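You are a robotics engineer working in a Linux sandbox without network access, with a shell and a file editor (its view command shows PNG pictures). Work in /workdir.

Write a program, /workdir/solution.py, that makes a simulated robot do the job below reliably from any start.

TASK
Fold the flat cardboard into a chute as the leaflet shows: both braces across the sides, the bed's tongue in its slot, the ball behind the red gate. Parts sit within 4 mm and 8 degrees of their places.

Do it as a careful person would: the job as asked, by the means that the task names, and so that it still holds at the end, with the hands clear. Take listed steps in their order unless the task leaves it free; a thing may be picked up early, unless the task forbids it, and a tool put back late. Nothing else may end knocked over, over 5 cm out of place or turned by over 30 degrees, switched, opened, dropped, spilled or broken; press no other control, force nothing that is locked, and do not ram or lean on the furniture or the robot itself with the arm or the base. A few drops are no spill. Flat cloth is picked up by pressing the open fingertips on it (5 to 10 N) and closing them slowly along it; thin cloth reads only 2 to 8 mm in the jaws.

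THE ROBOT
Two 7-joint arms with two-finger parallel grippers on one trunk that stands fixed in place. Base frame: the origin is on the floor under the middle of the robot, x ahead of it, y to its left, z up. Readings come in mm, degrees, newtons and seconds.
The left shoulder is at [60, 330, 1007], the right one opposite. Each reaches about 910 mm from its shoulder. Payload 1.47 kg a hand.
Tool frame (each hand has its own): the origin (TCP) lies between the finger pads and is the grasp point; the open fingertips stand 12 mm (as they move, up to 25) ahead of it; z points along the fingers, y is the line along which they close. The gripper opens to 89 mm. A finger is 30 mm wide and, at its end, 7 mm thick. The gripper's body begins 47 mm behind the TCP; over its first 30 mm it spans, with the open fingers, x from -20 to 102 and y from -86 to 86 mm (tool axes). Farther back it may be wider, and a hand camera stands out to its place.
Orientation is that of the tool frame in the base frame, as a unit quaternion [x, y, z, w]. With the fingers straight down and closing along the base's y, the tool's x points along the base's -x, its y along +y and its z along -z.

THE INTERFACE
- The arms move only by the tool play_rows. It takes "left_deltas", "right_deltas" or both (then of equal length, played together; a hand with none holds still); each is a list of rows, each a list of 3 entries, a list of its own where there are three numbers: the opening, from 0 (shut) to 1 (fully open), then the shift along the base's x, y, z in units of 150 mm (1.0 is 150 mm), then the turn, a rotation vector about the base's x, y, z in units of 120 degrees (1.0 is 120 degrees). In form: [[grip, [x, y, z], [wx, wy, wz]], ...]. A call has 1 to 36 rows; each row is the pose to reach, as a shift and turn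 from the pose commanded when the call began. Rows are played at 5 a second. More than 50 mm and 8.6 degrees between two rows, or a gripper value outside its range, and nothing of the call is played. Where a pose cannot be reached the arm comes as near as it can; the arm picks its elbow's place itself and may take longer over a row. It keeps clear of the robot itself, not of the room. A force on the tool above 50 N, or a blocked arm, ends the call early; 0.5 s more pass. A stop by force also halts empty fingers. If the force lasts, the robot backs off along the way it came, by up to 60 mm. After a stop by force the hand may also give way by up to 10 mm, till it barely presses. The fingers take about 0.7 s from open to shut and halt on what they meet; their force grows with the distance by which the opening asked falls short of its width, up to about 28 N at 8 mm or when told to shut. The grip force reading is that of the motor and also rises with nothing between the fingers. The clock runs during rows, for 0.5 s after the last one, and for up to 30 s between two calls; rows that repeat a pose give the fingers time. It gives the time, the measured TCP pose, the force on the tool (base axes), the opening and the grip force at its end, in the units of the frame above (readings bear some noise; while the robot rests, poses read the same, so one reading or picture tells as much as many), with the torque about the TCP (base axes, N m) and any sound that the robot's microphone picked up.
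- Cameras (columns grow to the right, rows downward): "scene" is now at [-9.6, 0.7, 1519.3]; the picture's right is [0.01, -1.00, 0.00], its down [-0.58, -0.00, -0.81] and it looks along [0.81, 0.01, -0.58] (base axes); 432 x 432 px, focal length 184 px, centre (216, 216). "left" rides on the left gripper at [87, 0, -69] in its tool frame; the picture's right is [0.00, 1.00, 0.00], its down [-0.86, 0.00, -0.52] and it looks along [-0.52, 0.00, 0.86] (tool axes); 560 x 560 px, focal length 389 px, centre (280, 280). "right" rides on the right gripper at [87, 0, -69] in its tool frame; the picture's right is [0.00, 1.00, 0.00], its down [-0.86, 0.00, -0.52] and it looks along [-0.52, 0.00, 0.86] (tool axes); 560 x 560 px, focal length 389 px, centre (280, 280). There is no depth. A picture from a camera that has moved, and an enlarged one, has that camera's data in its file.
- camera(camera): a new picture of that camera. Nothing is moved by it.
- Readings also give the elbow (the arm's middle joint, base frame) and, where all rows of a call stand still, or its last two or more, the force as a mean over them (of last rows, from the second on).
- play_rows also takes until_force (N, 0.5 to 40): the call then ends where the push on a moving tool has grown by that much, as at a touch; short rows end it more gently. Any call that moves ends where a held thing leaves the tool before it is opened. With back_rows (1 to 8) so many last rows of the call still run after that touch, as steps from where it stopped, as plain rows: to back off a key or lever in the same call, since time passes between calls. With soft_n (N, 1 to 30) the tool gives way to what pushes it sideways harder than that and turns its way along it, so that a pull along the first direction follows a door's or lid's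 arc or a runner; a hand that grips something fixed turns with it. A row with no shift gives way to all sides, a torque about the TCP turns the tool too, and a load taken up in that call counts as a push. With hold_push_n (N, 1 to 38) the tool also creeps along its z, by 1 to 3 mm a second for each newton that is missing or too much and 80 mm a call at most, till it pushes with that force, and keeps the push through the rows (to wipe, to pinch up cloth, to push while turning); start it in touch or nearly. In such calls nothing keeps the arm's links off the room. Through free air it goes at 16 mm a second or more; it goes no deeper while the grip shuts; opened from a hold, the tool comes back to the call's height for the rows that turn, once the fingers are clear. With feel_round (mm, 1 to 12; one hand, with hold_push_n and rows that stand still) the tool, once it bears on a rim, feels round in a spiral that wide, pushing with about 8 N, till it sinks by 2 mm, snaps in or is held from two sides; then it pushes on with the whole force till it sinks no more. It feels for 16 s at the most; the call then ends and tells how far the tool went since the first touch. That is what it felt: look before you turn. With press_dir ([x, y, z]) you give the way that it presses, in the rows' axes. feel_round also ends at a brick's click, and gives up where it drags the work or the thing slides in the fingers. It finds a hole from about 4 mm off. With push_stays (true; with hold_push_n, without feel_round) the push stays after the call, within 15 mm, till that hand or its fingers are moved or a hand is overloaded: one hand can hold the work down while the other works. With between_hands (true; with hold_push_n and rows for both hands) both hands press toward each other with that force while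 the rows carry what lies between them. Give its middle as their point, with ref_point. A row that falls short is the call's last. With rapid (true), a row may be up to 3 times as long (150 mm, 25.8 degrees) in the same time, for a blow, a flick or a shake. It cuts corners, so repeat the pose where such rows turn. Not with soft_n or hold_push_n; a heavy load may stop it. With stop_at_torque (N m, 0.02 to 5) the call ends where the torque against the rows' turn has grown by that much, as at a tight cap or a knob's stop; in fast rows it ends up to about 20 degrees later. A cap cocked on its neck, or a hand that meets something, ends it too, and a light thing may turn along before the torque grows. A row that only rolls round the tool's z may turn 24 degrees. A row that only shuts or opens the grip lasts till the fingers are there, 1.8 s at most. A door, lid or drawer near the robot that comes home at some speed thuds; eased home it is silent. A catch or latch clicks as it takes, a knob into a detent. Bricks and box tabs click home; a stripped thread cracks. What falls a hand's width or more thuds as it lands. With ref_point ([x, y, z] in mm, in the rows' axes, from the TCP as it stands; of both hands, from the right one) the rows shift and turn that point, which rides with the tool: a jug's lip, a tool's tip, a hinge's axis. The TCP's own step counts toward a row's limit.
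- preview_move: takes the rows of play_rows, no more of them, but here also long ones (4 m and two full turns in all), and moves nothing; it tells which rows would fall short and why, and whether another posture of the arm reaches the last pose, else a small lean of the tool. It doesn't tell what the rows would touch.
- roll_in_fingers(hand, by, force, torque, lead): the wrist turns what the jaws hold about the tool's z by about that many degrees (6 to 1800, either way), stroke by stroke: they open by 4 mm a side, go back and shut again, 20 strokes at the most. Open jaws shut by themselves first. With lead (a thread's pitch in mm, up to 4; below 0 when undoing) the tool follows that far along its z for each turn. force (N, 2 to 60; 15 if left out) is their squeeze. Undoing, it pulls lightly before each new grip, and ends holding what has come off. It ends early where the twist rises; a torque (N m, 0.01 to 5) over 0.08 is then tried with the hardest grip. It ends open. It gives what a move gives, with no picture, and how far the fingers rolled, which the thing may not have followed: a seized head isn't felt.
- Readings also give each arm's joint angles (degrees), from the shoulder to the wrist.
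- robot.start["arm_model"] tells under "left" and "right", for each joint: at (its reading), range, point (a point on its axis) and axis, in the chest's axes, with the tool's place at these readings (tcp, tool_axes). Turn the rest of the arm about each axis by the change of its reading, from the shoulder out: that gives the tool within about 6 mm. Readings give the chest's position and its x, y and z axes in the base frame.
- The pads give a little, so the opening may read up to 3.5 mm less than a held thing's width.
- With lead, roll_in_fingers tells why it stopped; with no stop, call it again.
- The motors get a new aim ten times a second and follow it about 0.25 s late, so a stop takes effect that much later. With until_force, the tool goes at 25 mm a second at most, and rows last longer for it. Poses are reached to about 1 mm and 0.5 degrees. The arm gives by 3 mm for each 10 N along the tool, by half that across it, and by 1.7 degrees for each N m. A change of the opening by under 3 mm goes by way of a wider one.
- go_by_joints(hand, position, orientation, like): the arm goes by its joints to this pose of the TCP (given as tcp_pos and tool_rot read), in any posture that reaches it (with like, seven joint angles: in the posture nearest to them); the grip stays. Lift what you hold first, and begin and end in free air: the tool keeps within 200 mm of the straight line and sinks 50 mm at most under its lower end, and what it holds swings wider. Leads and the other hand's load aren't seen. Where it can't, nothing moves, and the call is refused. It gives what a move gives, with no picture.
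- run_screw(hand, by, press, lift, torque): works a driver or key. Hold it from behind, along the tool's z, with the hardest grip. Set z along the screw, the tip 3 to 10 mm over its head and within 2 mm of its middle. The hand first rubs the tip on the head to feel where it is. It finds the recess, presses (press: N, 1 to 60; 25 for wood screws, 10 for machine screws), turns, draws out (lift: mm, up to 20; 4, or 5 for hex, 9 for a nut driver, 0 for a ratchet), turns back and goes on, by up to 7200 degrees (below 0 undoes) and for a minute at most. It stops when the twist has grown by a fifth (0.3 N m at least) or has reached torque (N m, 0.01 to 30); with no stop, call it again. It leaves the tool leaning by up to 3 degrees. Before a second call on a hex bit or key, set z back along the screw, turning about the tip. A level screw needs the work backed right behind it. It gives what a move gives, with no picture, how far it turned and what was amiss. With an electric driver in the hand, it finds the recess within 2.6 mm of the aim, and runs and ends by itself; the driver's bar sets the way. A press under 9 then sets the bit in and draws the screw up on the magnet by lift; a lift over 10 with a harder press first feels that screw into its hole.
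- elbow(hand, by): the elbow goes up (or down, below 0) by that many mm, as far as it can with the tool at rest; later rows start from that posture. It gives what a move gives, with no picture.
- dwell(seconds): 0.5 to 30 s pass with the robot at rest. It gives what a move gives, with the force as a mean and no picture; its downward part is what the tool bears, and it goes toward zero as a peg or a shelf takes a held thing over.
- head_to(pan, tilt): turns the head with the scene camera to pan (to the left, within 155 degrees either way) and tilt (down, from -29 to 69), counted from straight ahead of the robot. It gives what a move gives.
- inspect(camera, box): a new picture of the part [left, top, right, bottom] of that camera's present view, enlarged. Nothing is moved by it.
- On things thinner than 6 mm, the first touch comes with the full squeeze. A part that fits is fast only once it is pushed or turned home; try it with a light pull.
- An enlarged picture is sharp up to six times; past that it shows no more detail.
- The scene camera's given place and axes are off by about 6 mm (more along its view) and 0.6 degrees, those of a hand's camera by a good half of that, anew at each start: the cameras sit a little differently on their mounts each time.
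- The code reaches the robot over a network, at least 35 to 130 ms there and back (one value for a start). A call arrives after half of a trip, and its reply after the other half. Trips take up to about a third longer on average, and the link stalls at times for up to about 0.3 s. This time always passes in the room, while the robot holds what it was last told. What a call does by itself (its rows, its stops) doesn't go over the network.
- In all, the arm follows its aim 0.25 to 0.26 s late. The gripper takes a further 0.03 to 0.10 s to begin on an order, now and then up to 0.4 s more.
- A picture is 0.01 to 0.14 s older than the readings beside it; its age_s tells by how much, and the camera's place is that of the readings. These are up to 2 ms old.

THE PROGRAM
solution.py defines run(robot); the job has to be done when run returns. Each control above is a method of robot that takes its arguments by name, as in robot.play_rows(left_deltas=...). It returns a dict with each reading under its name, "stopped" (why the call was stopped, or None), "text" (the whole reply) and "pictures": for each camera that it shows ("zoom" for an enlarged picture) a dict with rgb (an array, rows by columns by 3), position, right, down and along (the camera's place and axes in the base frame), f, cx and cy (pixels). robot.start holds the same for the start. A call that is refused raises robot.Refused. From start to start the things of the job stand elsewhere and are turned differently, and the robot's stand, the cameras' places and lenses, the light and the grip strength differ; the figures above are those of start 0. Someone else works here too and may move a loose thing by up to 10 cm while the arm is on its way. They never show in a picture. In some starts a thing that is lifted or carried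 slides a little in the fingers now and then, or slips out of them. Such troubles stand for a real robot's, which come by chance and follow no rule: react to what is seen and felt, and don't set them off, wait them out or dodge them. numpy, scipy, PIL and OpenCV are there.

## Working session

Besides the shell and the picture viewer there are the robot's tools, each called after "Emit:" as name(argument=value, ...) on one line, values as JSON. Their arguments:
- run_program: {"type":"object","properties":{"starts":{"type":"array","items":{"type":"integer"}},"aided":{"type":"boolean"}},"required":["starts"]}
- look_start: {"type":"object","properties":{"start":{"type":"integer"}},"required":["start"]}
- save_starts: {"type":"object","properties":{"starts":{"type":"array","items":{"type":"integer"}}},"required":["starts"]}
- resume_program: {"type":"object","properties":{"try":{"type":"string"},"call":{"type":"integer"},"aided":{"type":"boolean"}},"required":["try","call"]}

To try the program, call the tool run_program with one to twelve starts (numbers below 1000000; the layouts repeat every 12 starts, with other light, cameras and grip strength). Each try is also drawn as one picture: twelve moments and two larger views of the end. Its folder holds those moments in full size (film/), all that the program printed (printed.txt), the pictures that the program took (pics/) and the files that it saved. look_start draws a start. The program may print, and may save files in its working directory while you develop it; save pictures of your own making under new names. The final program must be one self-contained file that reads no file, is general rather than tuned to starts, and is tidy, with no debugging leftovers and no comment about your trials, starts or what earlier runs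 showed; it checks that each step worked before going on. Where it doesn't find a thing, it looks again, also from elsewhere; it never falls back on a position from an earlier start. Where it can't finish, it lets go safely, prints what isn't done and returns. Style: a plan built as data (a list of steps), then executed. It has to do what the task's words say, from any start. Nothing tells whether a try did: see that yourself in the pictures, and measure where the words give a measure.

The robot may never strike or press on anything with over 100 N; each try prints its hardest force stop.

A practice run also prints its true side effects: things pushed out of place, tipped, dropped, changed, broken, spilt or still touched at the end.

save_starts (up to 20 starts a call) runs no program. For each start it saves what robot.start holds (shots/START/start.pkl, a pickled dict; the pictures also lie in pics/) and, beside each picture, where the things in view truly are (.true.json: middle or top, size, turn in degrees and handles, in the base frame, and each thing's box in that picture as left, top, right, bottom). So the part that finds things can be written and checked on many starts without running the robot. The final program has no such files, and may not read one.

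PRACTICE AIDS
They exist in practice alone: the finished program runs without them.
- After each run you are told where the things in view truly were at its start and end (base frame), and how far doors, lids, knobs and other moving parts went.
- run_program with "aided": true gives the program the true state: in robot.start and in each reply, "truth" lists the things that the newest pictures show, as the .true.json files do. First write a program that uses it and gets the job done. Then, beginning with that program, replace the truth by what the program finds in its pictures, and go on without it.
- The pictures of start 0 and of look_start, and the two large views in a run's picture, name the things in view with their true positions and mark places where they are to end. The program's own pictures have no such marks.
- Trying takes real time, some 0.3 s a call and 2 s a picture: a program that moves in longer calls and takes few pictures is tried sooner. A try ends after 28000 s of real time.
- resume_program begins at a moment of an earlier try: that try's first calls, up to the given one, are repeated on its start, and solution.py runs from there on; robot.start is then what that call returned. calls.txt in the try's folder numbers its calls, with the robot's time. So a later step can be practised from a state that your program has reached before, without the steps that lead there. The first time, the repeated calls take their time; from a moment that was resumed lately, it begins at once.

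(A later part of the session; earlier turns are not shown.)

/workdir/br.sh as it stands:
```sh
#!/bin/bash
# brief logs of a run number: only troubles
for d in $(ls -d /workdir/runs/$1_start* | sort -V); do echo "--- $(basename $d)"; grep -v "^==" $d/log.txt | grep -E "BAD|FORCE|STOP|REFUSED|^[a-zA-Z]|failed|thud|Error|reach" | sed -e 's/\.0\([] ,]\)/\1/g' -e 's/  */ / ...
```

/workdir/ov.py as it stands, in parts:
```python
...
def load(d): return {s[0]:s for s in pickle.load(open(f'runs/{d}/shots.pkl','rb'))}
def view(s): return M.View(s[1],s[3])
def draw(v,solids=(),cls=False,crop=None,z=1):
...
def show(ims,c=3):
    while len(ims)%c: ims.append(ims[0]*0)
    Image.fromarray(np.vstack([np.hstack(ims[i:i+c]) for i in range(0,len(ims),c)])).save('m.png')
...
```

Emit:
run_program(starts=[0,3,9,11,15,25,26,28,29,30,31,32], aided=true)

```text
start 0: the program ran to its end; ended at 582 s after 321 calls; force stops 0; side effects: none; picture: runs/058_start0/film.png
truly, at the start (base frame, mm): fold-up chute middle [684.0, 202.0, 741.0], turned -98.0 degrees; tall brace middle [709.0, -68.0, 785.0], turned -2.0 degrees; low brace middle [717.0, 2.0, 767.0], turned -2.0 degrees; red gate middle [587.0, 7.0, 784.0], turned -2.0 degrees; orange ball middle [589.0, -63.0, 771.0], turned -92.0 degrees; fold-up chute near side middle [618.0, 235.0, 741.0], turned to 0.0 degrees (shut 90.0, open 0.0); small parts board middle [651.0, -31.0, 751.0], turned -92.0 degrees; yellow towel middle [625.0, -311.0, 768.0]; fold-up chute back wall middle [707.0, 373.0, 741.0], turned to -0.0 degrees (shut 90.0, open 0.0); fold-up chute far side middle [757.0, 217.0, 741.0], turned to 0.0 degrees (shut 90.0, open 0.0)
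truly, at the end (base frame, mm): fold-up chute middle [561.0, 301.0, 741.0], turned -92.0 degrees; tall brace middle [565.0, 401.0, 776.0], turned -2.0 degrees; low brace middle [561.0, 291.0, 758.0], turned -2.0 degrees; red gate middle [563.0, 355.0, 837.0], turned -2.0 degrees; orange ball middle [562.0, 378.0, 833.0], turned -40.0 degrees; fold-up chute near side middle [534.0, 327.0, 783.0], turned to 89.7 degrees (shut 90.0, open 0.0); fold-up chute long bed middle [561.0, 309.0, 785.0], turned to 108.0 degrees (shut 109.0, open 0.0); fold-up chute far side middle [591.0, 325.0, 783.0], turned to 89.0 degrees (shut 90.0, open 0.0); fold-up chute back wall middle [566.0, 430.0, 784.0], turned to 90.9 degrees (shut 90.0, open 0.0); yellow towel middle [625.0, -311.0, 768.0]
truly, parts that move: fold-up chute near side turns from 90 (shut) to 0 (open) degrees: 0 at the start, 0 to 120 on the way, 89.7 at the end; fold-up chute back wall turns from 90 (shut) to 0 (open) degrees: -0 at the start, -0 to 112.1 on the way, 90.9 at the end; fold-up chute far side turns from 90 (shut) to 0 (open) degrees: 0 at the start, 0 to 125.6 on the way, 89 at the end; fold-up chute long bed turns from 109 (shut) to 0 (open) degrees: 0 at the start, -2.2 to 108.4 on the way, 108 at the end

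start 3: the program ran to its end; ended at 529 s after 302 calls; force stops 0; side effects: none; picture: runs/058_start3/film.png
truly, at the start (base frame, mm): fold-up chute middle [591.0, 131.0, 741.0], turned -109.0 degrees; tall brace middle [729.0, -140.0, 785.0], turned -1.0 degrees; low brace middle [735.0, -70.0, 767.0], turned -1.0 degrees; red gate middle [605.0, -69.0, 784.0], turned -1.0 degrees; orange ball middle [609.0, -139.0, 771.0], turned -95.0 degrees; fold-up chute near side middle [533.0, 176.0, 741.0], turned to 0.0 degrees (shut 90.0, open 0.0); yellow towel middle [575.0, -361.0, 768.0]; small parts board middle [670.0, -104.0, 751.0], turned -91.0 degrees; fold-up chute back wall middle [646.0, 294.0, 741.0], turned to -0.0 degrees (shut 90.0, open 0.0); fold-up chute far side middle [665.0, 132.0, 741.0], turned to 0.0 degrees (shut 90.0, open 0.0)
truly, at the end (base frame, mm): fold-up chute middle [556.0, 220.0, 741.0], turned -92.0 degrees; tall brace middle [702.0, 308.0, 741.0], turned -4.0 degrees; low brace middle [735.0, -70.0, 767.0], turned -1.0 degrees; red gate middle [605.0, -69.0, 784.0], turned -1.0 degrees; orange ball middle [609.0, -139.0, 771.0], turned -95.0 degrees; fold-up chute near side middle [512.0, 246.0, 780.0], turned to 65.6 degrees (shut 90.0, open 0.0); fold-up chute far side middle [598.0, 243.0, 781.0], turned to 71.1 degrees (shut 90.0, open 0.0); fold-up chute back wall middle [562.0, 388.0, 760.0], turned to 26.1 degrees (shut 90.0, open 0.0); yellow towel middle [575.0, -361.0, 768.0]; fold-up chute long bed middle [567.0, 543.0, 832.0], turned to -1.6 degrees (shut 109.0, open 0.0)
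truly, parts that move: fold-up chute near side turns from 90 (shut) to 0 (open) degrees: 0 at the start, 0 to 121.4 on the way, 65.6 at the end; fold-up chute back wall turns from 90 (shut) to 0 (open) degrees: -0 at the start, -0 to 74.8 on the way, 26.1 at the end; fold-up chute far side turns from 90 (shut) to 0 (open) degrees: 0 at the start, 0 to 125.1 on the way, 71.1 at the end; fold-up chute long bed turns from 109 (shut) to 0 (open) degrees: 0 at the start, -2.1 to 1.6 on the way, -1.6 at the end

start 9: the program ran to its end; ended at 733 s after 407 calls; force stops 1, the hardest at 50 N; side effects: none; picture: runs/058_start9/film.png
truly, at the start (base frame, mm): fold-up chute middle [649.0, 67.0, 741.0], turned -92.0 degrees; tall brace middle [705.0, -220.0, 785.0], turned 9.0 degrees; low brace middle [699.0, -150.0, 767.0], turned 9.0 degrees; red gate middle [571.0, -171.0, 784.0], turned 9.0 degrees; orange ball middle [587.0, -239.0, 771.0], turned -81.0 degrees; fold-up chute near side middle [580.0, 95.0, 741.0], turned to 0.0 degrees (shut 90.0, open 0.0); yellow towel middle [625.0, -461.0, 768.0]; small parts board middle [641.0, -195.0, 751.0], turned -81.0 degrees; fold-up chute back wall middle [655.0, 240.0, 741.0], turned to -0.0 degrees (shut 90.0, open 0.0); fold-up chute far side middle [720.0, 89.0, 741.0], turned to 0.0 degrees (shut 90.0, open 0.0)
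truly, at the end (base frame, mm): fold-up chute middle [554.0, 150.0, 741.0], turned -91.0 degrees; tall brace middle [537.0, 251.0, 790.0], turned 1.0 degrees; red gate middle [571.0, -173.0, 784.0], turned 9.0 degrees; orange ball middle [587.0, -241.0, 771.0], turned -82.0 degrees; chute leaflet middle [978.0, 115.0, 873.0], turned -91.0 degrees; small parts board middle [641.0, -197.0, 751.0], turned -81.0 degrees; blue t-shirt middle [980.0, -232.0, 771.0]; fold-up chute far side middle [605.0, 174.0, 776.0], turned to 56.4 degrees (shut 90.0, open 0.0); fold-up chute near side middle [509.0, 175.0, 780.0], turned to 66.1 degrees (shut 90.0, open 0.0)
truly, parts that move: fold-up chute near side turns from 90 (shut) to 0 (open) degrees: 0 at the start, 0 to 123.6 on the way, 66.1 at the end; fold-up chute back wall turns from 90 (shut) to 0 (open) degrees: -0 at the start, -0 to 76.1 on the way, 27.4 at the end; fold-up chute far side turns from 90 (shut) to 0 (open) degrees: 0 at the start, 0 to 124.3 on the way, 56.4 at the end; fold-up chute long bed turns from 109 (shut) to 0 (open) degrees: 0 at the start, -2 to 0.4 on the way, -1.5 at the end

start 11: the program ran to its end; ended at 660 s after 357 calls; force stops 0; side effects: none; picture: runs/058_start11/film.png
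truly, at the start (base frame, mm): fold-up chute middle [716.0, 161.0, 741.0], turned -91.0 degrees; tall brace middle [726.0, -132.0, 785.0], turned -8.0 degrees; low brace middle [741.0, -63.0, 767.0], turned -8.0 degrees; red gate middle [613.0, -45.0, 784.0], turned -8.0 degrees; orange ball middle [608.0, -115.0, 771.0], turned -98.0 degrees; fold-up chute near side middle [647.0, 187.0, 741.0], turned to 0.0 degrees (shut 90.0, open 0.0)
truly, at the end (base frame, mm): fold-up chute middle [565.0, 240.0, 741.0], turned -89.0 degrees; tall brace middle [564.0, 340.0, 777.0], turned 1.0 degrees; low brace middle [565.0, 229.0, 758.0], turned 1.0 degrees; red gate middle [561.0, 293.0, 840.0], turned 1.0 degrees; orange ball middle [563.0, 316.0, 833.0], turned -34.0 degrees; fold-up chute near side middle [537.0, 264.0, 783.0], turned to 90.7 degrees (shut 90.0, open 0.0); fold-up chute long bed middle [565.0, 246.0, 786.0], turned to 107.3 degrees (shut 109.0, open 0.0); fold-up chute far side middle [595.0, 265.0, 783.0], turned to 87.0 degrees (shut 90.0, open 0.0); fold-up chute back wall middle [563.0, 368.0, 784.0], turned to 91.4 degrees (shut 90.0, open 0.0); yellow towel middle [625.0, -361.0, 768.0]
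truly, parts that move: fold-up chute near side turns from 90 (shut) to 0 (open) degrees: 0 at the start, 0 to 127 on the way, 90.7 at the end; fold-up chute back wall turns from 90 (shut) to 0 (open) degrees: -0 at the start, -0 to 112 on the way, 91.4 at the end; fold-up chute far side turns from 90 (shut) to 0 (open) degrees: 0 at the start, 0 to 123.7 on the way, 87 at the end; fold-up chute long bed turns from 109 (shut) to 0 (open) degrees: 0 at the start, -2.6 to 107.3 on the way, 107.3 at the end

start 15: the program ran to its end; ended at 752 s after 431 calls; force stops 0; side effects: fr gate is still touched; picture: runs/058_start15/film.png
truly, at the start (base frame, mm): fold-up chute middle [591.0, 131.0, 741.0], turned -109.0 degrees; tall brace middle [729.0, -140.0, 785.0], turned -1.0 degrees; low brace middle [735.0, -70.0, 767.0], turned -1.0 degrees; red gate middle [605.0, -69.0, 784.0], turned -1.0 degrees; orange ball middle [609.0, -139.0, 771.0], turned -95.0 degrees; fold-up chute near side middle [533.0, 176.0, 741.0], turned to 0.0 degrees (shut 90.0, open 0.0); yellow towel middle [575.0, -361.0, 768.0]; small parts board middle [670.0, -104.0, 751.0], turned -91.0 degrees; fold-up chute far side middle [665.0, 132.0, 741.0], turned to 0.0 degrees (shut 90.0, open 0.0)
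truly, at the end (base frame, mm): fold-up chute middle [564.0, 224.0, 742.0], turned -90.0 degrees; tall brace middle [564.0, 325.0, 776.0], turned 0.0 degrees; red gate middle [339.0, -292.0, 1061.0], turned -30.0 degrees; orange ball middle [609.0, -136.0, 771.0], turned -96.0 degrees; fold-up chute far side middle [593.0, 249.0, 783.0], turned to 88.9 degrees (shut 90.0, open 0.0); fold-up chute long bed middle [564.0, 232.0, 785.0], turned to 107.8 degrees (shut 109.0, open 0.0); fold-up chute near side middle [535.0, 249.0, 783.0], turned to 88.7 degrees (shut 90.0, open 0.0); yellow towel middle [575.0, -361.0, 768.0]; chute leaflet middle [939.0, 328.0, 873.0], turned -98.0 degrees; small parts board middle [669.0, -102.0, 751.0], turned -91.0 degrees
truly, parts that move: fold-up chute near side turns from 90 (shut) to 0 (open) degrees: 0 at the start, 0 to 123.4 on the way, 88.7 at the end; fold-up chute far side turns from 90 (shut) to 0 (open) degrees: 0 at the start, 0 to 125 on the way, 88.9 at the end; fold-up chute back wall turns from 90 (shut) to 0 (open) degrees: -0 at the start, -0 to 112.1 on the way, 91.2 at the end; fold-up chute long bed turns from 109 (shut) to 0 (open) degrees: 0 at the start, -2.1 to 108 on the way, 107.8 at the end

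start 25: the program ran to its end; ended at 866 s after 457 calls; force stops 0; side effects: none; picture: runs/058_start25/film.png
truly, at the start (base frame, mm): fold-up chute middle [626.0, 145.0, 741.0], turned -93.0 degrees; tall brace middle [699.0, -169.0, 785.0], turned 1.0 degrees; low brace middle [702.0, -99.0, 767.0], turned 1.0 degrees; red gate middle [572.0, -102.0, 784.0], turned 1.0 degrees; orange ball middle [492.0, -241.0, 761.0], turned 120.0 degrees; fold-up chute near side middle [557.0, 174.0, 741.0], turned to 0.0 degrees (shut 90.0, open 0.0); fold-up chute back wall middle [636.0, 317.0, 741.0], turned to -0.0 degrees (shut 90.0, open 0.0); fold-up chute far side middle [697.0, 166.0, 741.0], turned to 0.0 degrees (shut 90.0, open 0.0); yellow towel middle [575.0, -411.0, 768.0]; fold-up chute long bed middle [645.0, 487.0, 741.0], turned to 0.0 degrees (shut 109.0, open 0.0); small parts board middle [638.0, -136.0, 751.0], turned -89.0 degrees
truly, at the end (base frame, mm): fold-up chute middle [562.0, 189.0, 741.0], turned -90.0 degrees; low brace middle [562.0, 179.0, 758.0], turned 0.0 degrees; red gate middle [561.0, 25.0, 741.0], turned -4.0 degrees; orange ball middle [492.0, -241.0, 761.0], turned 120.0 degrees; fold-up chute near side middle [533.0, 214.0, 783.0], turned to 89.0 degrees (shut 90.0, open 0.0); fold-up chute long bed middle [562.0, 197.0, 785.0], turned to 107.8 degrees (shut 109.0, open 0.0); fold-up chute far side middle [591.0, 214.0, 783.0], turned to 88.6 degrees (shut 90.0, open 0.0); yellow towel middle [575.0, -411.0, 768.0]
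truly, parts that move: fold-up chute near side turns from 90 (shut) to 0 (open) degrees: 0 at the start, 0 to 123.9 on the way, 89 at the end; fold-up chute back wall turns from 90 (shut) to 0 (open) degrees: -0 at the start, -0 to 112 on the way, 91.2 at the end; fold-up chute far side turns from 90 (shut) to 0 (open) degrees: 0 at the start, 0 to 123.7 on the way, 88.6 at the end; fold-up chute long bed turns from 109 (shut) to 0 (open) degrees: 0 at the start, -2 to 107.8 on the way, 107.8 at the end

start 26: the program ran to its end; ended at 593 s after 325 calls; force stops 0; side effects: none; picture: runs/058_start26/film.png
truly, at the start (base frame, mm): fold-up chute middle [604.0, 121.0, 741.0], turned -102.0 degrees; tall brace middle [710.0, -177.0, 785.0], turned -6.0 degrees; low brace middle [723.0, -108.0, 767.0], turned -6.0 degrees; red gate middle [594.0, -94.0, 784.0], turned -6.0 degrees; orange ball middle [591.0, -164.0, 771.0], turned -96.0 degrees; yellow towel middle [575.0, -411.0, 768.0]; small parts board middle [655.0, -136.0, 751.0], turned -96.0 degrees; fold-up chute near side middle [540.0, 159.0, 741.0], turned to 0.0 degrees (shut 90.0, open 0.0); fold-up chute back wall middle [639.0, 290.0, 741.0], turned to -0.0 degrees (shut 90.0, open 0.0); fold-up chute far side middle [677.0, 131.0, 741.0], turned to 0.0 degrees (shut 90.0, open 0.0)
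truly, at the end (base frame, mm): fold-up chute middle [567.0, 190.0, 741.0], turned -91.0 degrees; tall brace middle [570.0, 291.0, 776.0], turned -1.0 degrees; low brace middle [567.0, 180.0, 758.0], turned -1.0 degrees; red gate middle [569.0, 244.0, 837.0], turned -1.0 degrees; orange ball middle [568.0, 267.0, 833.0], turned -38.0 degrees; fold-up chute near side middle [540.0, 216.0, 783.0], turned to 90.4 degrees (shut 90.0, open 0.0); fold-up chute long bed middle [567.0, 199.0, 785.0], turned to 108.5 degrees (shut 109.0, open 0.0); fold-up chute far side middle [597.0, 214.0, 783.0], turned to 88.4 degrees (shut 90.0, open 0.0); fold-up chute back wall middle [570.0, 320.0, 784.0], turned to 90.4 degrees (shut 90.0, open 0.0); yellow towel middle [575.0, -411.0, 768.0]
truly, parts that move: fold-up chute near side turns from 90 (shut) to 0 (open) degrees: 0 at the start, 0 to 124.2 on the way, 90.4 at the end; fold-up chute back wall turns from 90 (shut) to 0 (open) degrees: -0 at the start, -0 to 112.1 on the way, 90.4 at the end; fold-up chute far side turns from 90 (shut) to 0 (open) degrees: 0 at the start, 0 to 121.9 on the way, 88.4 at the end; fold-up chute long bed turns from 109 (shut) to 0 (open) degrees: 0 at the start, -2.2 to 108.7 on the way, 108.5 at the end

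start 28: the program ran to its end; ended at 580 s after 321 calls; force stops 0; side effects: none; picture: runs/058_start28/film.png
truly, at the start (base frame, mm): fold-up chute middle [558.0, 240.0, 741.0], turned -93.0 degrees; tall brace middle [611.0, -71.0, 785.0], turned -3.0 degrees; low brace middle [620.0, -1.0, 767.0], turned -3.0 degrees; red gate middle [490.0, 6.0, 784.0], turned -3.0 degrees; orange ball middle [491.0, -64.0, 771.0], turned -93.0 degrees; fold-up chute near side middle [490.0, 269.0, 741.0], turned to 0.0 degrees (shut 90.0, open 0.0); small parts board middle [553.0, -33.0, 751.0], turned -93.0 degrees; fold-up chute far side middle [629.0, 261.0, 741.0], turned to 0.0 degrees (shut 90.0, open 0.0); yellow towel middle [525.0, -311.0, 768.0]; fold-up chute back wall middle [568.0, 413.0, 741.0], turned to -0.0 degrees (shut 90.0, open 0.0); chute leaflet middle [863.0, 252.0, 873.0], turned -81.0 degrees; fold-up chute long bed middle [578.0, 582.0, 741.0], turned to 0.0 degrees (shut 109.0, open 0.0)
truly, at the end (base frame, mm): fold-up chute middle [565.0, 297.0, 741.0], turned -91.0 degrees; tall brace middle [567.0, 398.0, 776.0], turned -1.0 degrees; low brace middle [565.0, 286.0, 758.0], turned -1.0 degrees; red gate middle [566.0, 351.0, 837.0], turned -1.0 degrees; orange ball middle [565.0, 374.0, 833.0], turned -30.0 degrees; fold-up chute near side middle [537.0, 322.0, 783.0], turned to 89.5 degrees (shut 90.0, open 0.0); fold-up chute long bed middle [565.0, 305.0, 785.0], turned to 108.2 degrees (shut 109.0, open 0.0); fold-up chute far side middle [594.0, 321.0, 783.0], turned to 89.2 degrees (shut 90.0, open 0.0); fold-up chute back wall middle [567.0, 426.0, 784.0], turned to 90.7 degrees (shut 90.0,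 open 0.0); yellow towel middle [525.0, -311.0, 768.0]; chute leaflet middle [863.0, 252.0, 873.0], turned -81.0 degrees
truly, parts that move: fold-up chute near side turns from 90 (shut) to 0 (open) degrees: 0 at the start, 0 to 119.6 on the way, 89.5 at the end; fold-up chute far side turns from 90 (shut) to 0 (open) degrees: 0 at the start, 0 to 124.4 on the way, 89.2 at the end; fold-up chute back wall turns from 90 (shut) to 0 (open) degrees: -0 at the start, -0 to 112.1 on the way, 90.7 at the end; fold-up chute long bed turns from 109 (shut) to 0 (open) degrees: 0 at the start, -2.1 to 108.2 on the way, 108.2 at the end

start 29: the program ran to its end; ended at 821 s after 455 calls; force stops 0; side effects: none; picture: runs/058_start29/film.png
truly, at the start (base frame, mm): fold-up chute middle [643.0, 167.0, 741.0], turned -95.0 degrees; tall brace middle [751.0, -122.0, 785.0], turned 0.0 degrees; low brace middle [756.0, -52.0, 767.0], turned 0.0 degrees; red gate middle [626.0, -53.0, 784.0], turned 0.0 degrees; orange ball middle [631.0, -123.0, 771.0], turned -90.0 degrees; yellow towel middle [575.0, -361.0, 768.0]; small parts board middle [691.0, -88.0, 751.0], turned -90.0 degrees; fold-up chute near side middle [576.0, 198.0, 741.0], turned to 0.0 degrees (shut 90.0, open 0.0); fold-up chute far side middle [715.0, 186.0, 741.0], turned to 0.0 degrees (shut 90.0, open 0.0); fold-up chute back wall middle [658.0, 339.0, 741.0], turned to -0.0 degrees (shut 90.0, open 0.0); blue t-shirt middle [930.0, -132.0, 771.0]
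truly, at the end (base frame, mm): fold-up chute middle [561.0, 243.0, 741.0], turned -92.0 degrees; tall brace middle [564.0, 343.0, 776.0], turned -2.0 degrees; low brace middle [561.0, 232.0, 758.0], turned -1.0 degrees; red gate middle [562.0, 296.0, 837.0], turned -2.0 degrees; orange ball middle [562.0, 320.0, 833.0], turned -25.0 degrees; fold-up chute near side middle [533.0, 268.0, 783.0], turned to 88.4 degrees (shut 90.0, open 0.0); fold-up chute long bed middle [562.0, 249.0, 785.0], turned to 107.4 degrees (shut 109.0, open 0.0); fold-up chute far side middle [590.0, 266.0, 783.0], turned to 90.3 degrees (shut 90.0, open 0.0); fold-up chute back wall middle [565.0, 371.0, 784.0], turned to 91.5 degrees (shut 90.0, open 0.0); yellow towel middle [575.0, -361.0, 768.0]
truly, parts that move: fold-up chute near side turns from 90 (shut) to 0 (open) degrees: 0 at the start, 0 to 120.5 on the way, 88.4 at the end; fold-up chute far side turns from 90 (shut) to 0 (open) degrees: 0 at the start, 0 to 124.9 on the way, 90.3 at the end; fold-up chute back wall turns from 90 (shut) to 0 (open) degrees: -0 at the start, -0 to 112.1 on the way, 91.5 at the end; fold-up chute long bed turns from 109 (shut) to 0 (open) degrees: 0 at the start, -2.3 to 107.5 on the way, 107.4 at the end

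start 30: the program ran to its end; ended at 595 s after 323 calls; force stops 0; side effects: none; picture: runs/058_start30/film.png
truly, at the start (base frame, mm): fold-up chute middle [671.0, 174.0, 741.0], turned -95.0 degrees; tall brace middle [713.0, -142.0, 785.0], turned -12.0 degrees; low brace middle [732.0, -75.0, 767.0], turned -12.0 degrees; red gate middle [605.0, -48.0, 784.0], turned -12.0 degrees; orange ball middle [596.0, -118.0, 771.0], turned -102.0 degrees; yellow towel middle [625.0, -361.0, 768.0]; small parts board middle [662.0, -96.0, 751.0], turned -102.0 degrees; fold-up chute near side middle [604.0, 204.0, 741.0], turned to 0.0 degrees (shut 90.0, open 0.0); fold-up chute far side middle [743.0, 193.0, 741.0], turned to 0.0 degrees (shut 90.0, open 0.0); fold-up chute back wall middle [685.0, 346.0, 741.0], turned to -0.0 degrees (shut 90.0, open 0.0); blue t-shirt middle [980.0, -132.0, 771.0]; red sock middle [955.0, -337.0, 743.0]
truly, at the end (base frame, mm): fold-up chute middle [566.0, 220.0, 741.0], turned -92.0 degrees; tall brace middle [569.0, 320.0, 776.0], turned -2.0 degrees; low brace middle [565.0, 210.0, 758.0], turned -2.0 degrees; red gate middle [566.0, 274.0, 837.0], turned -2.0 degrees; orange ball middle [568.0, 297.0, 833.0], turned -58.0 degrees; fold-up chute near side middle [537.0, 246.0, 783.0], turned to 87.8 degrees (shut 90.0, open 0.0); fold-up chute long bed middle [566.0, 227.0, 785.0], turned to 107.1 degrees (shut 109.0, open 0.0); fold-up chute far side middle [594.0, 244.0, 783.0], turned to 90.9 degrees (shut 90.0, open 0.0); fold-up chute back wall middle [571.0, 349.0, 784.0], turned to 91.8 degrees (shut 90.0, open 0.0); yellow towel middle [625.0, -361.0, 768.0]
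truly, parts that move: fold-up chute near side turns from 90 (shut) to 0 (open) degrees: 0 at the start, 0 to 119.6 on the way, 87.8 at the end; fold-up chute far side turns from 90 (shut) to 0 (open) degrees: 0 at the start, 0 to 126.4 on the way, 90.9 at the end; fold-up chute back wall turns from 90 (shut) to 0 (open) degrees: -0 at the start, -0 to 112.1 on the way, 91.8 at the end; fold-up chute long bed turns from 109 (shut) to 0 (open) degrees: 0 at the start, -2.1 to 107.3 on the way, 107.1 at the end

start 31: the program ran to its end; ended at 597 s after 321 calls; force stops 1, the hardest at 50 N; side effects: none; picture: runs/058_start31/film.png
truly, at the start (base frame, mm): fold-up chute middle [637.0, 145.0, 741.0], turned -86.0 degrees; tall brace middle [712.0, -178.0, 785.0], turned -3.0 degrees; low brace middle [721.0, -109.0, 767.0], turned -3.0 degrees; red gate middle [591.0, -101.0, 784.0], turned -3.0 degrees; orange ball middle [592.0, -171.0, 771.0], turned -93.0 degrees; yellow towel middle [575.0, -411.0, 768.0]; fold-up chute near side middle [566.0, 164.0, 741.0], turned to 0.0 degrees (shut 90.0, open 0.0); small parts board middle [654.0, -140.0, 751.0], turned -93.0 degrees; fold-up chute back wall middle [624.0, 317.0, 741.0], turned to -0.0 degrees (shut 90.0, open 0.0); fold-up chute far side middle [705.0, 174.0, 741.0], turned to 0.0 degrees (shut 90.0, open 0.0); red sock middle [905.0, -386.0, 743.0]
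truly, at the end (base frame, mm): fold-up chute middle [564.0, 179.0, 741.0], turned -90.0 degrees; tall brace middle [564.0, 279.0, 776.0], turned 0.0 degrees; low brace middle [565.0, 168.0, 758.0], turned 0.0 degrees; red gate middle [565.0, 233.0, 837.0], turned 0.0 degrees; orange ball middle [562.0, 256.0, 833.0], turned -38.0 degrees; fold-up chute near side middle [536.0, 203.0, 783.0], turned to 90.4 degrees (shut 90.0, open 0.0); fold-up chute long bed middle [564.0, 185.0, 785.0], turned to 107.2 degrees (shut 109.0, open 0.0); fold-up chute far side middle [593.0, 204.0, 783.0], turned to 88.4 degrees (shut 90.0, open 0.0); fold-up chute back wall middle [563.0, 307.0, 784.0], turned to 91.7 degrees (shut 90.0, open 0.0); yellow towel middle [575.0, -411.0, 768.0]; chute leaflet middle [921.0, 182.0, 873.0], turned -99.0 degrees
truly, parts that move: fold-up chute near side turns from 90 (shut) to 0 (open) degrees: 0 at the start, 0 to 125.8 on the way, 90.4 at the end; fold-up chute back wall turns from 90 (shut) to 0 (open) degrees: -0 at the start, -0 to 112.1 on the way, 91.7 at the end; fold-up chute far side turns from 90 (shut) to 0 (open) degrees: 0 at the start, 0 to 120.6 on the way, 88.4 at the end; fold-up chute long bed turns from 109 (shut) to 0 (open) degrees: 0 at the start, -2.1 to 107.2 on the way, 107.2 at the end

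start 32: the program ran to its end; ended at 845 s after 519 calls; force stops 0; side effects: none; picture: runs/058_start32/film.png
truly, at the start (base frame, mm): fold-up chute middle [601.0, 202.0, 741.0], turned -109.0 degrees; tall brace middle [612.0, -120.0, 785.0], turned -4.0 degrees; low brace middle [621.0, -50.0, 767.0], turned -4.0 degrees; red gate middle [491.0, -42.0, 784.0], turned -4.0 degrees; orange ball middle [492.0, -113.0, 771.0], turned -94.0 degrees; fold-up chute near side middle [543.0, 247.0, 741.0], turned to 0.0 degrees (shut 90.0, open 0.0); fold-up chute far side middle [676.0, 203.0, 741.0], turned to 0.0 degrees (shut 90.0, open 0.0); fold-up chute back wall middle [656.0, 365.0, 741.0], turned to -0.0 degrees (shut 90.0, open 0.0); chute leaflet middle [884.0, 193.0, 873.0], turned -93.0 degrees; small parts board middle [554.0, -81.0, 751.0], turned -94.0 degrees; yellow towel middle [525.0, -361.0, 768.0]; fold-up chute long bed middle [711.0, 526.0, 741.0], turned to 0.0 degrees (shut 109.0, open 0.0)
truly, at the end (base frame, mm): fold-up chute middle [551.0, 242.0, 741.0], turned -87.0 degrees; tall brace middle [547.0, 342.0, 777.0], turned 3.0 degrees; low brace middle [552.0, 231.0, 758.0], turned 3.0 degrees; red gate middle [542.0, 296.0, 844.0], turned 3.0 degrees; orange ball middle [492.0, -117.0, 771.0], turned -94.0 degrees; small parts board middle [554.0, -87.0, 751.0], turned -94.0 degrees; yellow towel middle [525.0, -361.0, 768.0]; fold-up chute long bed middle [551.0, 249.0, 785.0], turned to 107.9 degrees (shut 109.0, open 0.0); fold-up chute near side middle [521.0, 265.0, 783.0], turned to 88.3 degrees (shut 90.0, open 0.0); fold-up chute far side middle [579.0, 268.0, 783.0], turned to 89.3 degrees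 (shut 90.0, open 0.0)
truly, parts that move: fold-up chute near side turns from 90 (shut) to 0 (open) degrees: 0 at the start, 0 to 120.7 on the way, 88.3 at the end; fold-up chute far side turns from 90 (shut) to 0 (open) degrees: 0 at the start, 0 to 124.4 on the way, 89.3 at the end; fold-up chute back wall turns from 90 (shut) to 0 (open) degrees: -0 at the start, -0 to 112.1 on the way, 90.9 at the end; fold-up chute long bed turns from 109 (shut) to 0 (open) degrees: 0 at the start, -2.1 to 108.2 on the way, 107.9 at the end
```

```bash
cd /workdir; ./br.sh 058 130 8
```

```text
--- 058_start0
The chute is built and the ball is behind its gate.
--- 058_start3
slide the cardboard within reach: the check failed
 ! #160 heard: thud
fit the tall brace: the left hand is empty
 STOP #161 stopped in row 1 (left hand): the held thing left the tool; the commanded pose is now the measured one
 #161 play failed left miss [-0.1 -0.6 -53.3] F [-0.8, -0.5, 0.2] joints [3.9, 12.8, -2.7, 118.7, 2.1, 28.4, -2.2]
fit the tall brace: stopped in row 1 (left hand): the held thing left the tool; the commanded pose is now the measured one
 #176 fit_plate [742.8 -134.3 775 -3.9 0.9 -2.5 0] tall brace err [40.8 -442.3 34] s0.08 n8 BAD
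 #194 fit_plate [841.3 208.9 781.3 1.6 20.6 -9.3 10] tall brace err [139.3 -99.1 40.3] s0.00 n0 BAD
--- 058_start9
 STOP #199 stopped in row 1 (left hand): the held thing left the tool; the commanded pose is now the measured one
 #199 play failed left miss [0.6 -1.1 18.7] F [-0.3, -0.3, -2.7] joints [26.4, -1.5, 2.2, 134.9, -18.5, 30.4, 43.3]
fit the low brace: stopped in row 1 (left hand): the held thing left the tool; the commanded pose is now the measured one
 #214 fit_plate [707.6 -152.3 765.3 -6.4 -0.1 -5.1 0] low brace err [129.6 -267.3 -5.7] s0.00 n0 BAD
 #229 fit_plate [909.1 119.8 781.6 4.2 -15.3 -19 2] low brace err [331.1 4.8 10.6] s0.00 n0 BAD
 #235 fit_plate [907.5 -13.1 783.3 -19.3 0.3 -3.4 2] low brace err [329.5 -128.1 12.3] s0.00 n0 BAD
 #241 fit_plate [906.2 -7.5 772.7 0.3 -7.5 -44.9 7] low brace err [328.2 -122.5 1.7] s0.00 n0 BAD
 #254 fit_plate [577.6 112.4 772.3 -0 0 0 0] low brace err [15.6 -10.6 1.3] s0.00 n48 BAD
--- 058_start11
 STOP #191 stopped in row 11 (left hand): the held thing left the tool; the commanded pose is now the measured one
 ! #191 heard: thud
 #191 play failed left miss [11.7 -69.7 -5.1] F [-0.4, 1.5, -0.2] joints [21.4, 23.2, -4.6, 109.1, -7.8, 28.7, 22.2]
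fit the low brace: stopped in row 11 (left hand): the held thing left the tool; the commanded pose is now the measured one
 #206 fit_plate [751 -56.7 763.7 -5.6 7.3 -5.7 0] low brace err [27 -106.7 8.7] s0.00 n0 BAD
The chute is built and the ball is behind its gate.
--- 058_start15
slide the cardboard within reach: the check failed
 STOP #283 stopped in row 15 (left hand): the held thing left the tool; the commanded pose is now the measured one
 ! #283 heard: thud
 #283 play failed left miss [-0.2 -2.1 -1.2] F [-0.8, 0.2, 0.4] joints [8.7, 17.2, -3.5, 117, -1.6, 26, 6.8]
fit the red gate: stopped in row 15 (left hand): the held thing left the tool; the commanded pose is now the measured one
 STOP #284 stopped in row 1 (left hand): the held thing left the tool; the commanded pose is now the measured one
 #284 play failed left miss [0 0 -78.5] F [-1.1, 0.2, 0] joints [8.7, 17.2, -3.5, 117, -1.6, 26, 6.8]
fit the red gate: stopped in row 1 (left hand): the held thing left the tool; the commanded pose is now the measured one
--- 058_start25
 STOP #269 stopped in row 13 (left hand): the held thing left the tool; the commanded pose is now the measured one
 #269 play failed left miss [-33.1 -92.4 -4.9] F [0.6, 1.6, -0.1] joints [25.4, 16.9, -6.5, 117.7, -11.4, 27.3, 29.7]
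fit the red gate: stopped in row 13 (left hand): the held thing left the tool; the commanded pose is now the measured one
 #284 fit_plate [569.3 -94.6 774.9 -6.7 4.9 -1.8 0] red gate err [-53.7 -147.6 33.9] s0.24 n18 BAD
 #307 fit_plate [571.1 -94.9 774.2 -6.7 0.6 -0.1 0] red gate err [32.1 -106.9 33.2] s0.25 n19 BAD
 REFUSED go_by_joints was refused: it found no way there; nothing moved
 STOP #325 stopped in row 10 (right hand): the held thing left the tool; the commanded pose is now the measured one
 ! #325 heard: thud
--- 058_start26
The chute is built and the ball is behind its gate.
--- 058_start28
The chute is built and the ball is behind its gate.
--- 058_start29
 STOP #191 stopped in row 12 (left hand): the held thing left the tool; the commanded pose is now the measured one
 ! #191 heard: thud
 #191 play failed left miss [9.5 -34.2 -2.3] F [0, 1.2, -0.4] joints [16, 20.7, -2.1, 112.3, -8.9, 27.9, 20.8]
fit the low brace: stopped in row 12 (left hand): the held thing left the tool; the commanded pose is now the measured one
 #206 fit_plate [760.5 -45.3 764.6 -4.2 1.3 -4.4 0] low brace err [32.5 -154.3 23.6] s0.02 n1 BAD
 #229 fit_plate [779.4 -47.5 764.7 -7.2 0.4 -5.2 0] low brace err [209.4 -101.5 23.7] s0.00 n0 BAD
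fit the low brace: the right hand's pinch missed
 #263 fit_plate [776.1 -45.4 766.5 -5.4 0.5 -5 0] low brace err [287.1 -95.4 25.5] s0.00 n0 BAD
--- 058_start30
 STOP #158 stopped in row 12 (right hand): the held thing left the tool; the commanded pose is now the measured one
 #158 play failed left miss [-0.4 -0.3 78.8] F [-0.3, 0.4, -0.2] joints [6.2, -5.2, -5.9, 149.9, 0.3, 15.3, -2.2]
The chute is built and the ball is behind its gate.
--- 058_start31
 STOP #51 stopped in row 1 (right hand): the force on the tool passed its limit at 50 N (the readings are from after the
 #51 play failed left miss [1.2 1.1 -0.1] F [-0.4, 0.6, -0.1] joints [39, 40.3, -21.6, 87, -52.6, 93, 126.8]
crease the back wall's fold: stopped in row 1 (right hand): the force on the tool passed its limit at 50 N (the readings are from 
The chute is built and the ball is behind its gate.
--- 058_start32
slide the cardboard within reach: the check failed
fit the tall brace: the tall brace doesn't go into its slits
 STOP #221 stopped in row 2 (right hand): the held thing left the tool; the commanded pose is now the measured one
 #221 play failed left miss [0.9 0.5 -0.9] F [-0.3, -0.6, 0.5] joints [0.2, -7.6, -1.7, 151.8, 0.8, 16, -1.4]
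fit the tall brace: the tall brace doesn't go into its slits
fit the red gate: the check failed
 #388 fit_plate [491.1 -40.2 775 -6 1.8 -0.7 0] red gate err [-49.9 -336.2 -69] s0.22 n15 BAD
fit the red gate: the red gate is not to be found
```

```bash
cd /workdir; f(){ sed -e 's/\.0\([] ,]\)/\1/g' -e 's/  */ /g' -e 's/; the commanded.*//' | cut -c1-135; }; echo "--3"; sed -n '/== .*fit the tall brace/,$p' runs/058_start3/log.txt | f | head -24; echo "--9"; sed -n '/== .*fit the low brace/,$p' runs/058_start9/log.txt | f | head -12;  echo "--32"; sed -n '/== .*fit the tall brace/,/fit the low/p' runs/058_start32/log.txt | f | grep -v _card; sed -n '/== .*fit the red/,$p' runs/058_start32/log.txt | f | head -12
```

```text
--3
== #144 t=282 fit the tall brace
 #148 find_board [669.1 -104.6 -0.4] s1.00 n77
 #148 fit_plate [729.6 -140.5 785 0.2 0.1 -0 0] tall brace err [0.6 -0.5 0] s1.00 n94
 #152 fit_plate [729 -139.6 785.9 -0 -0 0 0] tall brace err [0 0.4 0.9] s0.99 n193
 #158 board_rise [669.7 -104.2 -0.5 -0.4] s1.00 n57
 ! #160 heard: thud
fit the tall brace: the left hand is empty
 STOP #161 stopped in row 1 (left hand): the held thing left the tool
 #161 play failed left miss [-0.1 -0.6 -53.3] F [-0.8, -0.5, 0.2] joints [3.9, 12.8, -2.7, 118.7, 2.1, 28.4, -2.2]
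fit the tall brace: stopped in row 1 (left hand): the held thing left the tool
 #168 observe_card [555.4 220.6 -91.9 66.1 71.2 25.6 -2.9] err [-0.6 0.6 0.1 0.5 0.1 -0.5 -1.3] s1.00 n670
 #172 touch left False left [-0.9 0.7 0] w0.0
 #176 find_board [669.3 -104.9 -0.4] s1.00 n94
 #176 fit_plate [742.8 -134.3 775 -3.9 0.9 -2.5 0] tall brace err [40.8 -442.3 34] s0.08 n8 BAD
 #176 fit_ball [609.7 -143.9 766.1] err [0.7 -4.9 -4.9] s0.93 n28
 #194 fit_plate [841.3 208.9 781.3 1.6 20.6 -9.3 10] tall brace err [139.3 -99.1 40.3] s0.00 n0 BAD
fit the tall brace: the tall brace is not to be found
 #203 observe_card [555.5 220.7 -91.9 66.1 71.2 25.3 -1.1] err [-0.5 0.7 0.1 0.5 0.1 -0.8 0.5] s1.00 n659
 #207 touch left False left [0.1 -0.7 0.1] w0.0
 #211 find_board [669.1 -104.6 -0.4] s1.00 n94
 #211 fit_plate [744.7 -127.9 771.4 -17 10 -6.3 0] tall brace err [42.7 -435.9 30.4] s0.15 n12 BAD
 #211 fit_ball [609.5 -143.5 766] err [0.5 -4.5 -5] s1.00 n30
 #229 fit_plate [842.9 209.9 784 7.1 21.1 -10.8 10] tall brace err [140.9 -98.1 43] s0.00 n0 BAD
fit the tall brace: the tall brace is not to be found
--9
== #182 t=360 fit the low brace
 #185 find_board [640 -198.3 8.9] s1.00 n93
 #185 fit_plate [699.7 -154.3 766.6 0.3 0.4 -0.1 0] low brace err [0.7 -2.3 -0.4] s1.00 n53
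 #189 fit_plate [698.3 -153.3 768.8 0.4 0 0.1 0] low brace err [-0.7 -1.3 1.8] s0.90 n100
 #195 board_rise [641 -198.4 8.7 -0.9] s1.00 n58
 STOP #199 stopped in row 1 (left hand): the held thing left the tool
 #199 play failed left miss [0.6 -1.1 18.7] F [-0.3, -0.3, -2.7] joints [26.4, -1.5, 2.2, 134.9, -18.5, 30.4, 43.3]
fit the low brace: stopped in row 1 (left hand): the held thing left the tool
 #206 observe_card [555.3 123.2 -90 89.4 88.5 27.9 -1.3] err [-0.7 -1.8 -0 0.4 -0.1 -0.3 0.2] s0.89 n679
 #210 touch left True left [-0.2 -0.1 19.1] w0.0
 #214 find_board [640.1 -199.5 8.7] s1.00 n95
 #214 fit_plate [707.6 -152.3 765.3 -6.4 -0.1 -5.1 0] low brace err [129.6 -267.3 -5.7] s0.00 n0 BAD
--32
== #144 t=283 fit the tall brace
 #148 find_board [554.6 -84.1 -3.6] s1.00 n76
 #148 fit_plate [613 -123.5 785.4 0.2 0.1 -0 0] tall brace err [1 -3.5 0.4] s1.00 n94
 #152 fit_plate [612.3 -122.3 786.7 -0.2 0 0 0] tall brace err [0.3 -2.3 1.7] s0.95 n185
 #158 board_rise [555.4 -86.3 -3.9 -0] s1.00 n64
 #173 touch left True left [2 0.2 71.9] w2.6
 #176 touch left True left [-1.5 1.1 71.3] w2.6
 #179 touch left True left [0 -0.9 74.1] w2.6
 #182 touch left True left [-0.8 -0.8 74.3] w2.6
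 #185 touch left True left [1.2 -0.2 73.5] w2.6
fit the tall brace: the tall brace doesn't go into its slits
 #210 touch left True left [1 0.7 71.3] w2.6
 #213 touch left True left [-0.1 -0.3 72.2] w2.6
 #216 touch left True left [0.4 -0.2 71.6] w2.6
 #219 touch left True left [-0.8 -0.3 73.3] w2.6
 STOP #221 stopped in row 2 (right hand): the held thing left the tool
 #221 play failed left miss [0.9 0.5 -0.9] F [-0.3, -0.6, 0.5] joints [0.2, -7.6, -1.7, 151.8, 0.8, 16, -1.4]
 #223 touch left True left [1.4 -0.4 73] w2.6
fit the tall brace: the tall brace doesn't go into its slits
 #248 touch left True left [0.3 -0.7 74.1] w2.6
 #251 touch left False left [0.3 0.5 1.8] w2.6
 #268 touch left True left [0.1 0.3 7.6] w0.1
== #269 t=485 fit the low brace
== #347 t=619 fit the red gate
 #350 find_board [554.1 -88.7 -4.3] s1.00 n95
 #350 fit_plate [492.2 -49.1 783.2 -1.6 0.2 -0 0] red gate err [0.2 -3.1 -0.8] s0.96 n67
 #354 fit_plate [492.3 -48.3 784.7 -0.1 0 -0.1 0] red gate err [0.3 -2.3 0.7] s0.97 n125
 #360 board_rise [554.8 -88.9 -4.1 -0.2] s1.00 n43
 #366 confirm_card [551.7 242.9 -87.5 88.6 89 91.1 105.6] err [0.7 -2.1 -0.5 0.3 -0.3 -0 -2.4] s0.99 n237
 #368 touch left True left [0.4 0.2 26.6] w2.8
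 #371 touch left True left [0 0.2 20.8] w2.8
 #380 observe_card [551.7 239.2 -87.5 89.4 89.3 90.8 105.6] err [0.7 -2.8 -0.5 0.4 -0.2 -0.1 -2.4] s0.88 n632
 #384 touch left True left [-1.2 -1.2 14] w0.1
fit the red gate: the check failed
 #388 find_board [554 -89.6 -4] s1.00 n95
```

```bash
cd /workdir; python - <<'E'
from ov import *
ims=[]
for d,ns in (('058_start3',[179,182,185]),('058_start9',[198,203,206]),('058_start32',[171,366,380])):
    S=load(d); ks=sorted(S)
    for n in ns:
        k=min(ks,key=lambda q:abs(q-n)); s=S[k]; im=draw(view(s)); cv2.putText(im,d[4:]+' '+str(k),(4,14),0,.5,(255,255,0)); ims.append(im)
        print(d,k,{a:(b['centre'],b['yaw'],b['tilt']) for a,b in s[2].items() if a in ('tall brace','low brace','red gate','fold-up chute')})
show(ims)
E
```

```text
058_start3 179 {'fold-up chute': ([556.0, 220.0, 741.0], -92.0, 0), 'tall brace': ([702.0, 308.0, 741.0], -4.0, 90), 'low brace': ([735.0, -70.0, 767.0], -1.0, 0), 'red gate': ([605.0, -69.0, 784.0], -1.0, 0)}
058_start3 182 {'fold-up chute': ([556.0, 220.0, 741.0], -92.0, 0), 'tall brace': ([702.0, 308.0, 741.0], -4.0, 90), 'low brace': ([735.0, -70.0, 767.0], -1.0, 0), 'red gate': ([605.0, -69.0, 784.0], -1.0, 0)}
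058_start3 185 {'fold-up chute': ([556.0, 220.0, 741.0], -92.0, 0), 'tall brace': ([702.0, 308.0, 741.0], -4.0, 90), 'low brace': ([735.0, -70.0, 767.0], -1.0, 0), 'red gate': ([605.0, -69.0, 784.0], -1.0, 0)}
058_start9 195 {'fold-up chute': ([556.0, 125.0, 741.0], -90.0, 0), 'tall brace': ([556.0, 225.0, 776.0], 0.0, 0), 'low brace': ([699.0, -153.0, 797.0], 9.0, 1), 'red gate': ([571.0, -173.0, 784.0], 9.0, 0)}
058_start9 203 {'fold-up chute': ([556.0, 125.0, 741.0], -90.0, 0), 'tall brace': ([556.0, 225.0, 776.0], 0.0, 0), 'low brace': ([578.0, 115.0, 771.0], 0.0, 18), 'red gate': ([571.0, -173.0, 784.0], 9.0, 0)}
058_start9 206 {'fold-up chute': ([556.0, 125.0, 741.0], -90.0, 0), 'tall brace': ([556.0, 225.0, 776.0], 0.0, 0), 'low brace': ([578.0, 115.0, 771.0], 0.0, 18), 'red gate': ([571.0, -173.0, 784.0], 9.0, 0)}
058_start32 171 {'fold-up chute': ([559.0, 243.0, 742.0], -91.0, 0), 'tall brace': ([558.0, 342.0, 928.0], -2.0, 0), 'low brace': ([621.0, -53.0, 767.0], -4.0, 0), 'red gate': ([492.0, -45.0, 784.0], -4.0, 0)}
058_start32 366 {'fold-up chute': ([551.0, 245.0, 742.0], -87.0, 0), 'tall brace': ([546.0, 345.0, 776.0], 3.0, 0), 'low brace': ([552.0, 235.0, 758.0], 3.0, 0), 'red gate': ([550.0, 296.0, 913.0], 2.0, 0)}
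058_start32 380 {'fold-up chute': ([551.0, 242.0, 741.0], -87.0, 0), 'tall brace': ([547.0, 342.0, 776.0], 3.0, 0), 'low brace': ([552.0, 231.0, 758.0], 3.0, 0), 'red gate': ([548.0, 296.0, 859.0], 3.0, 1)}
```

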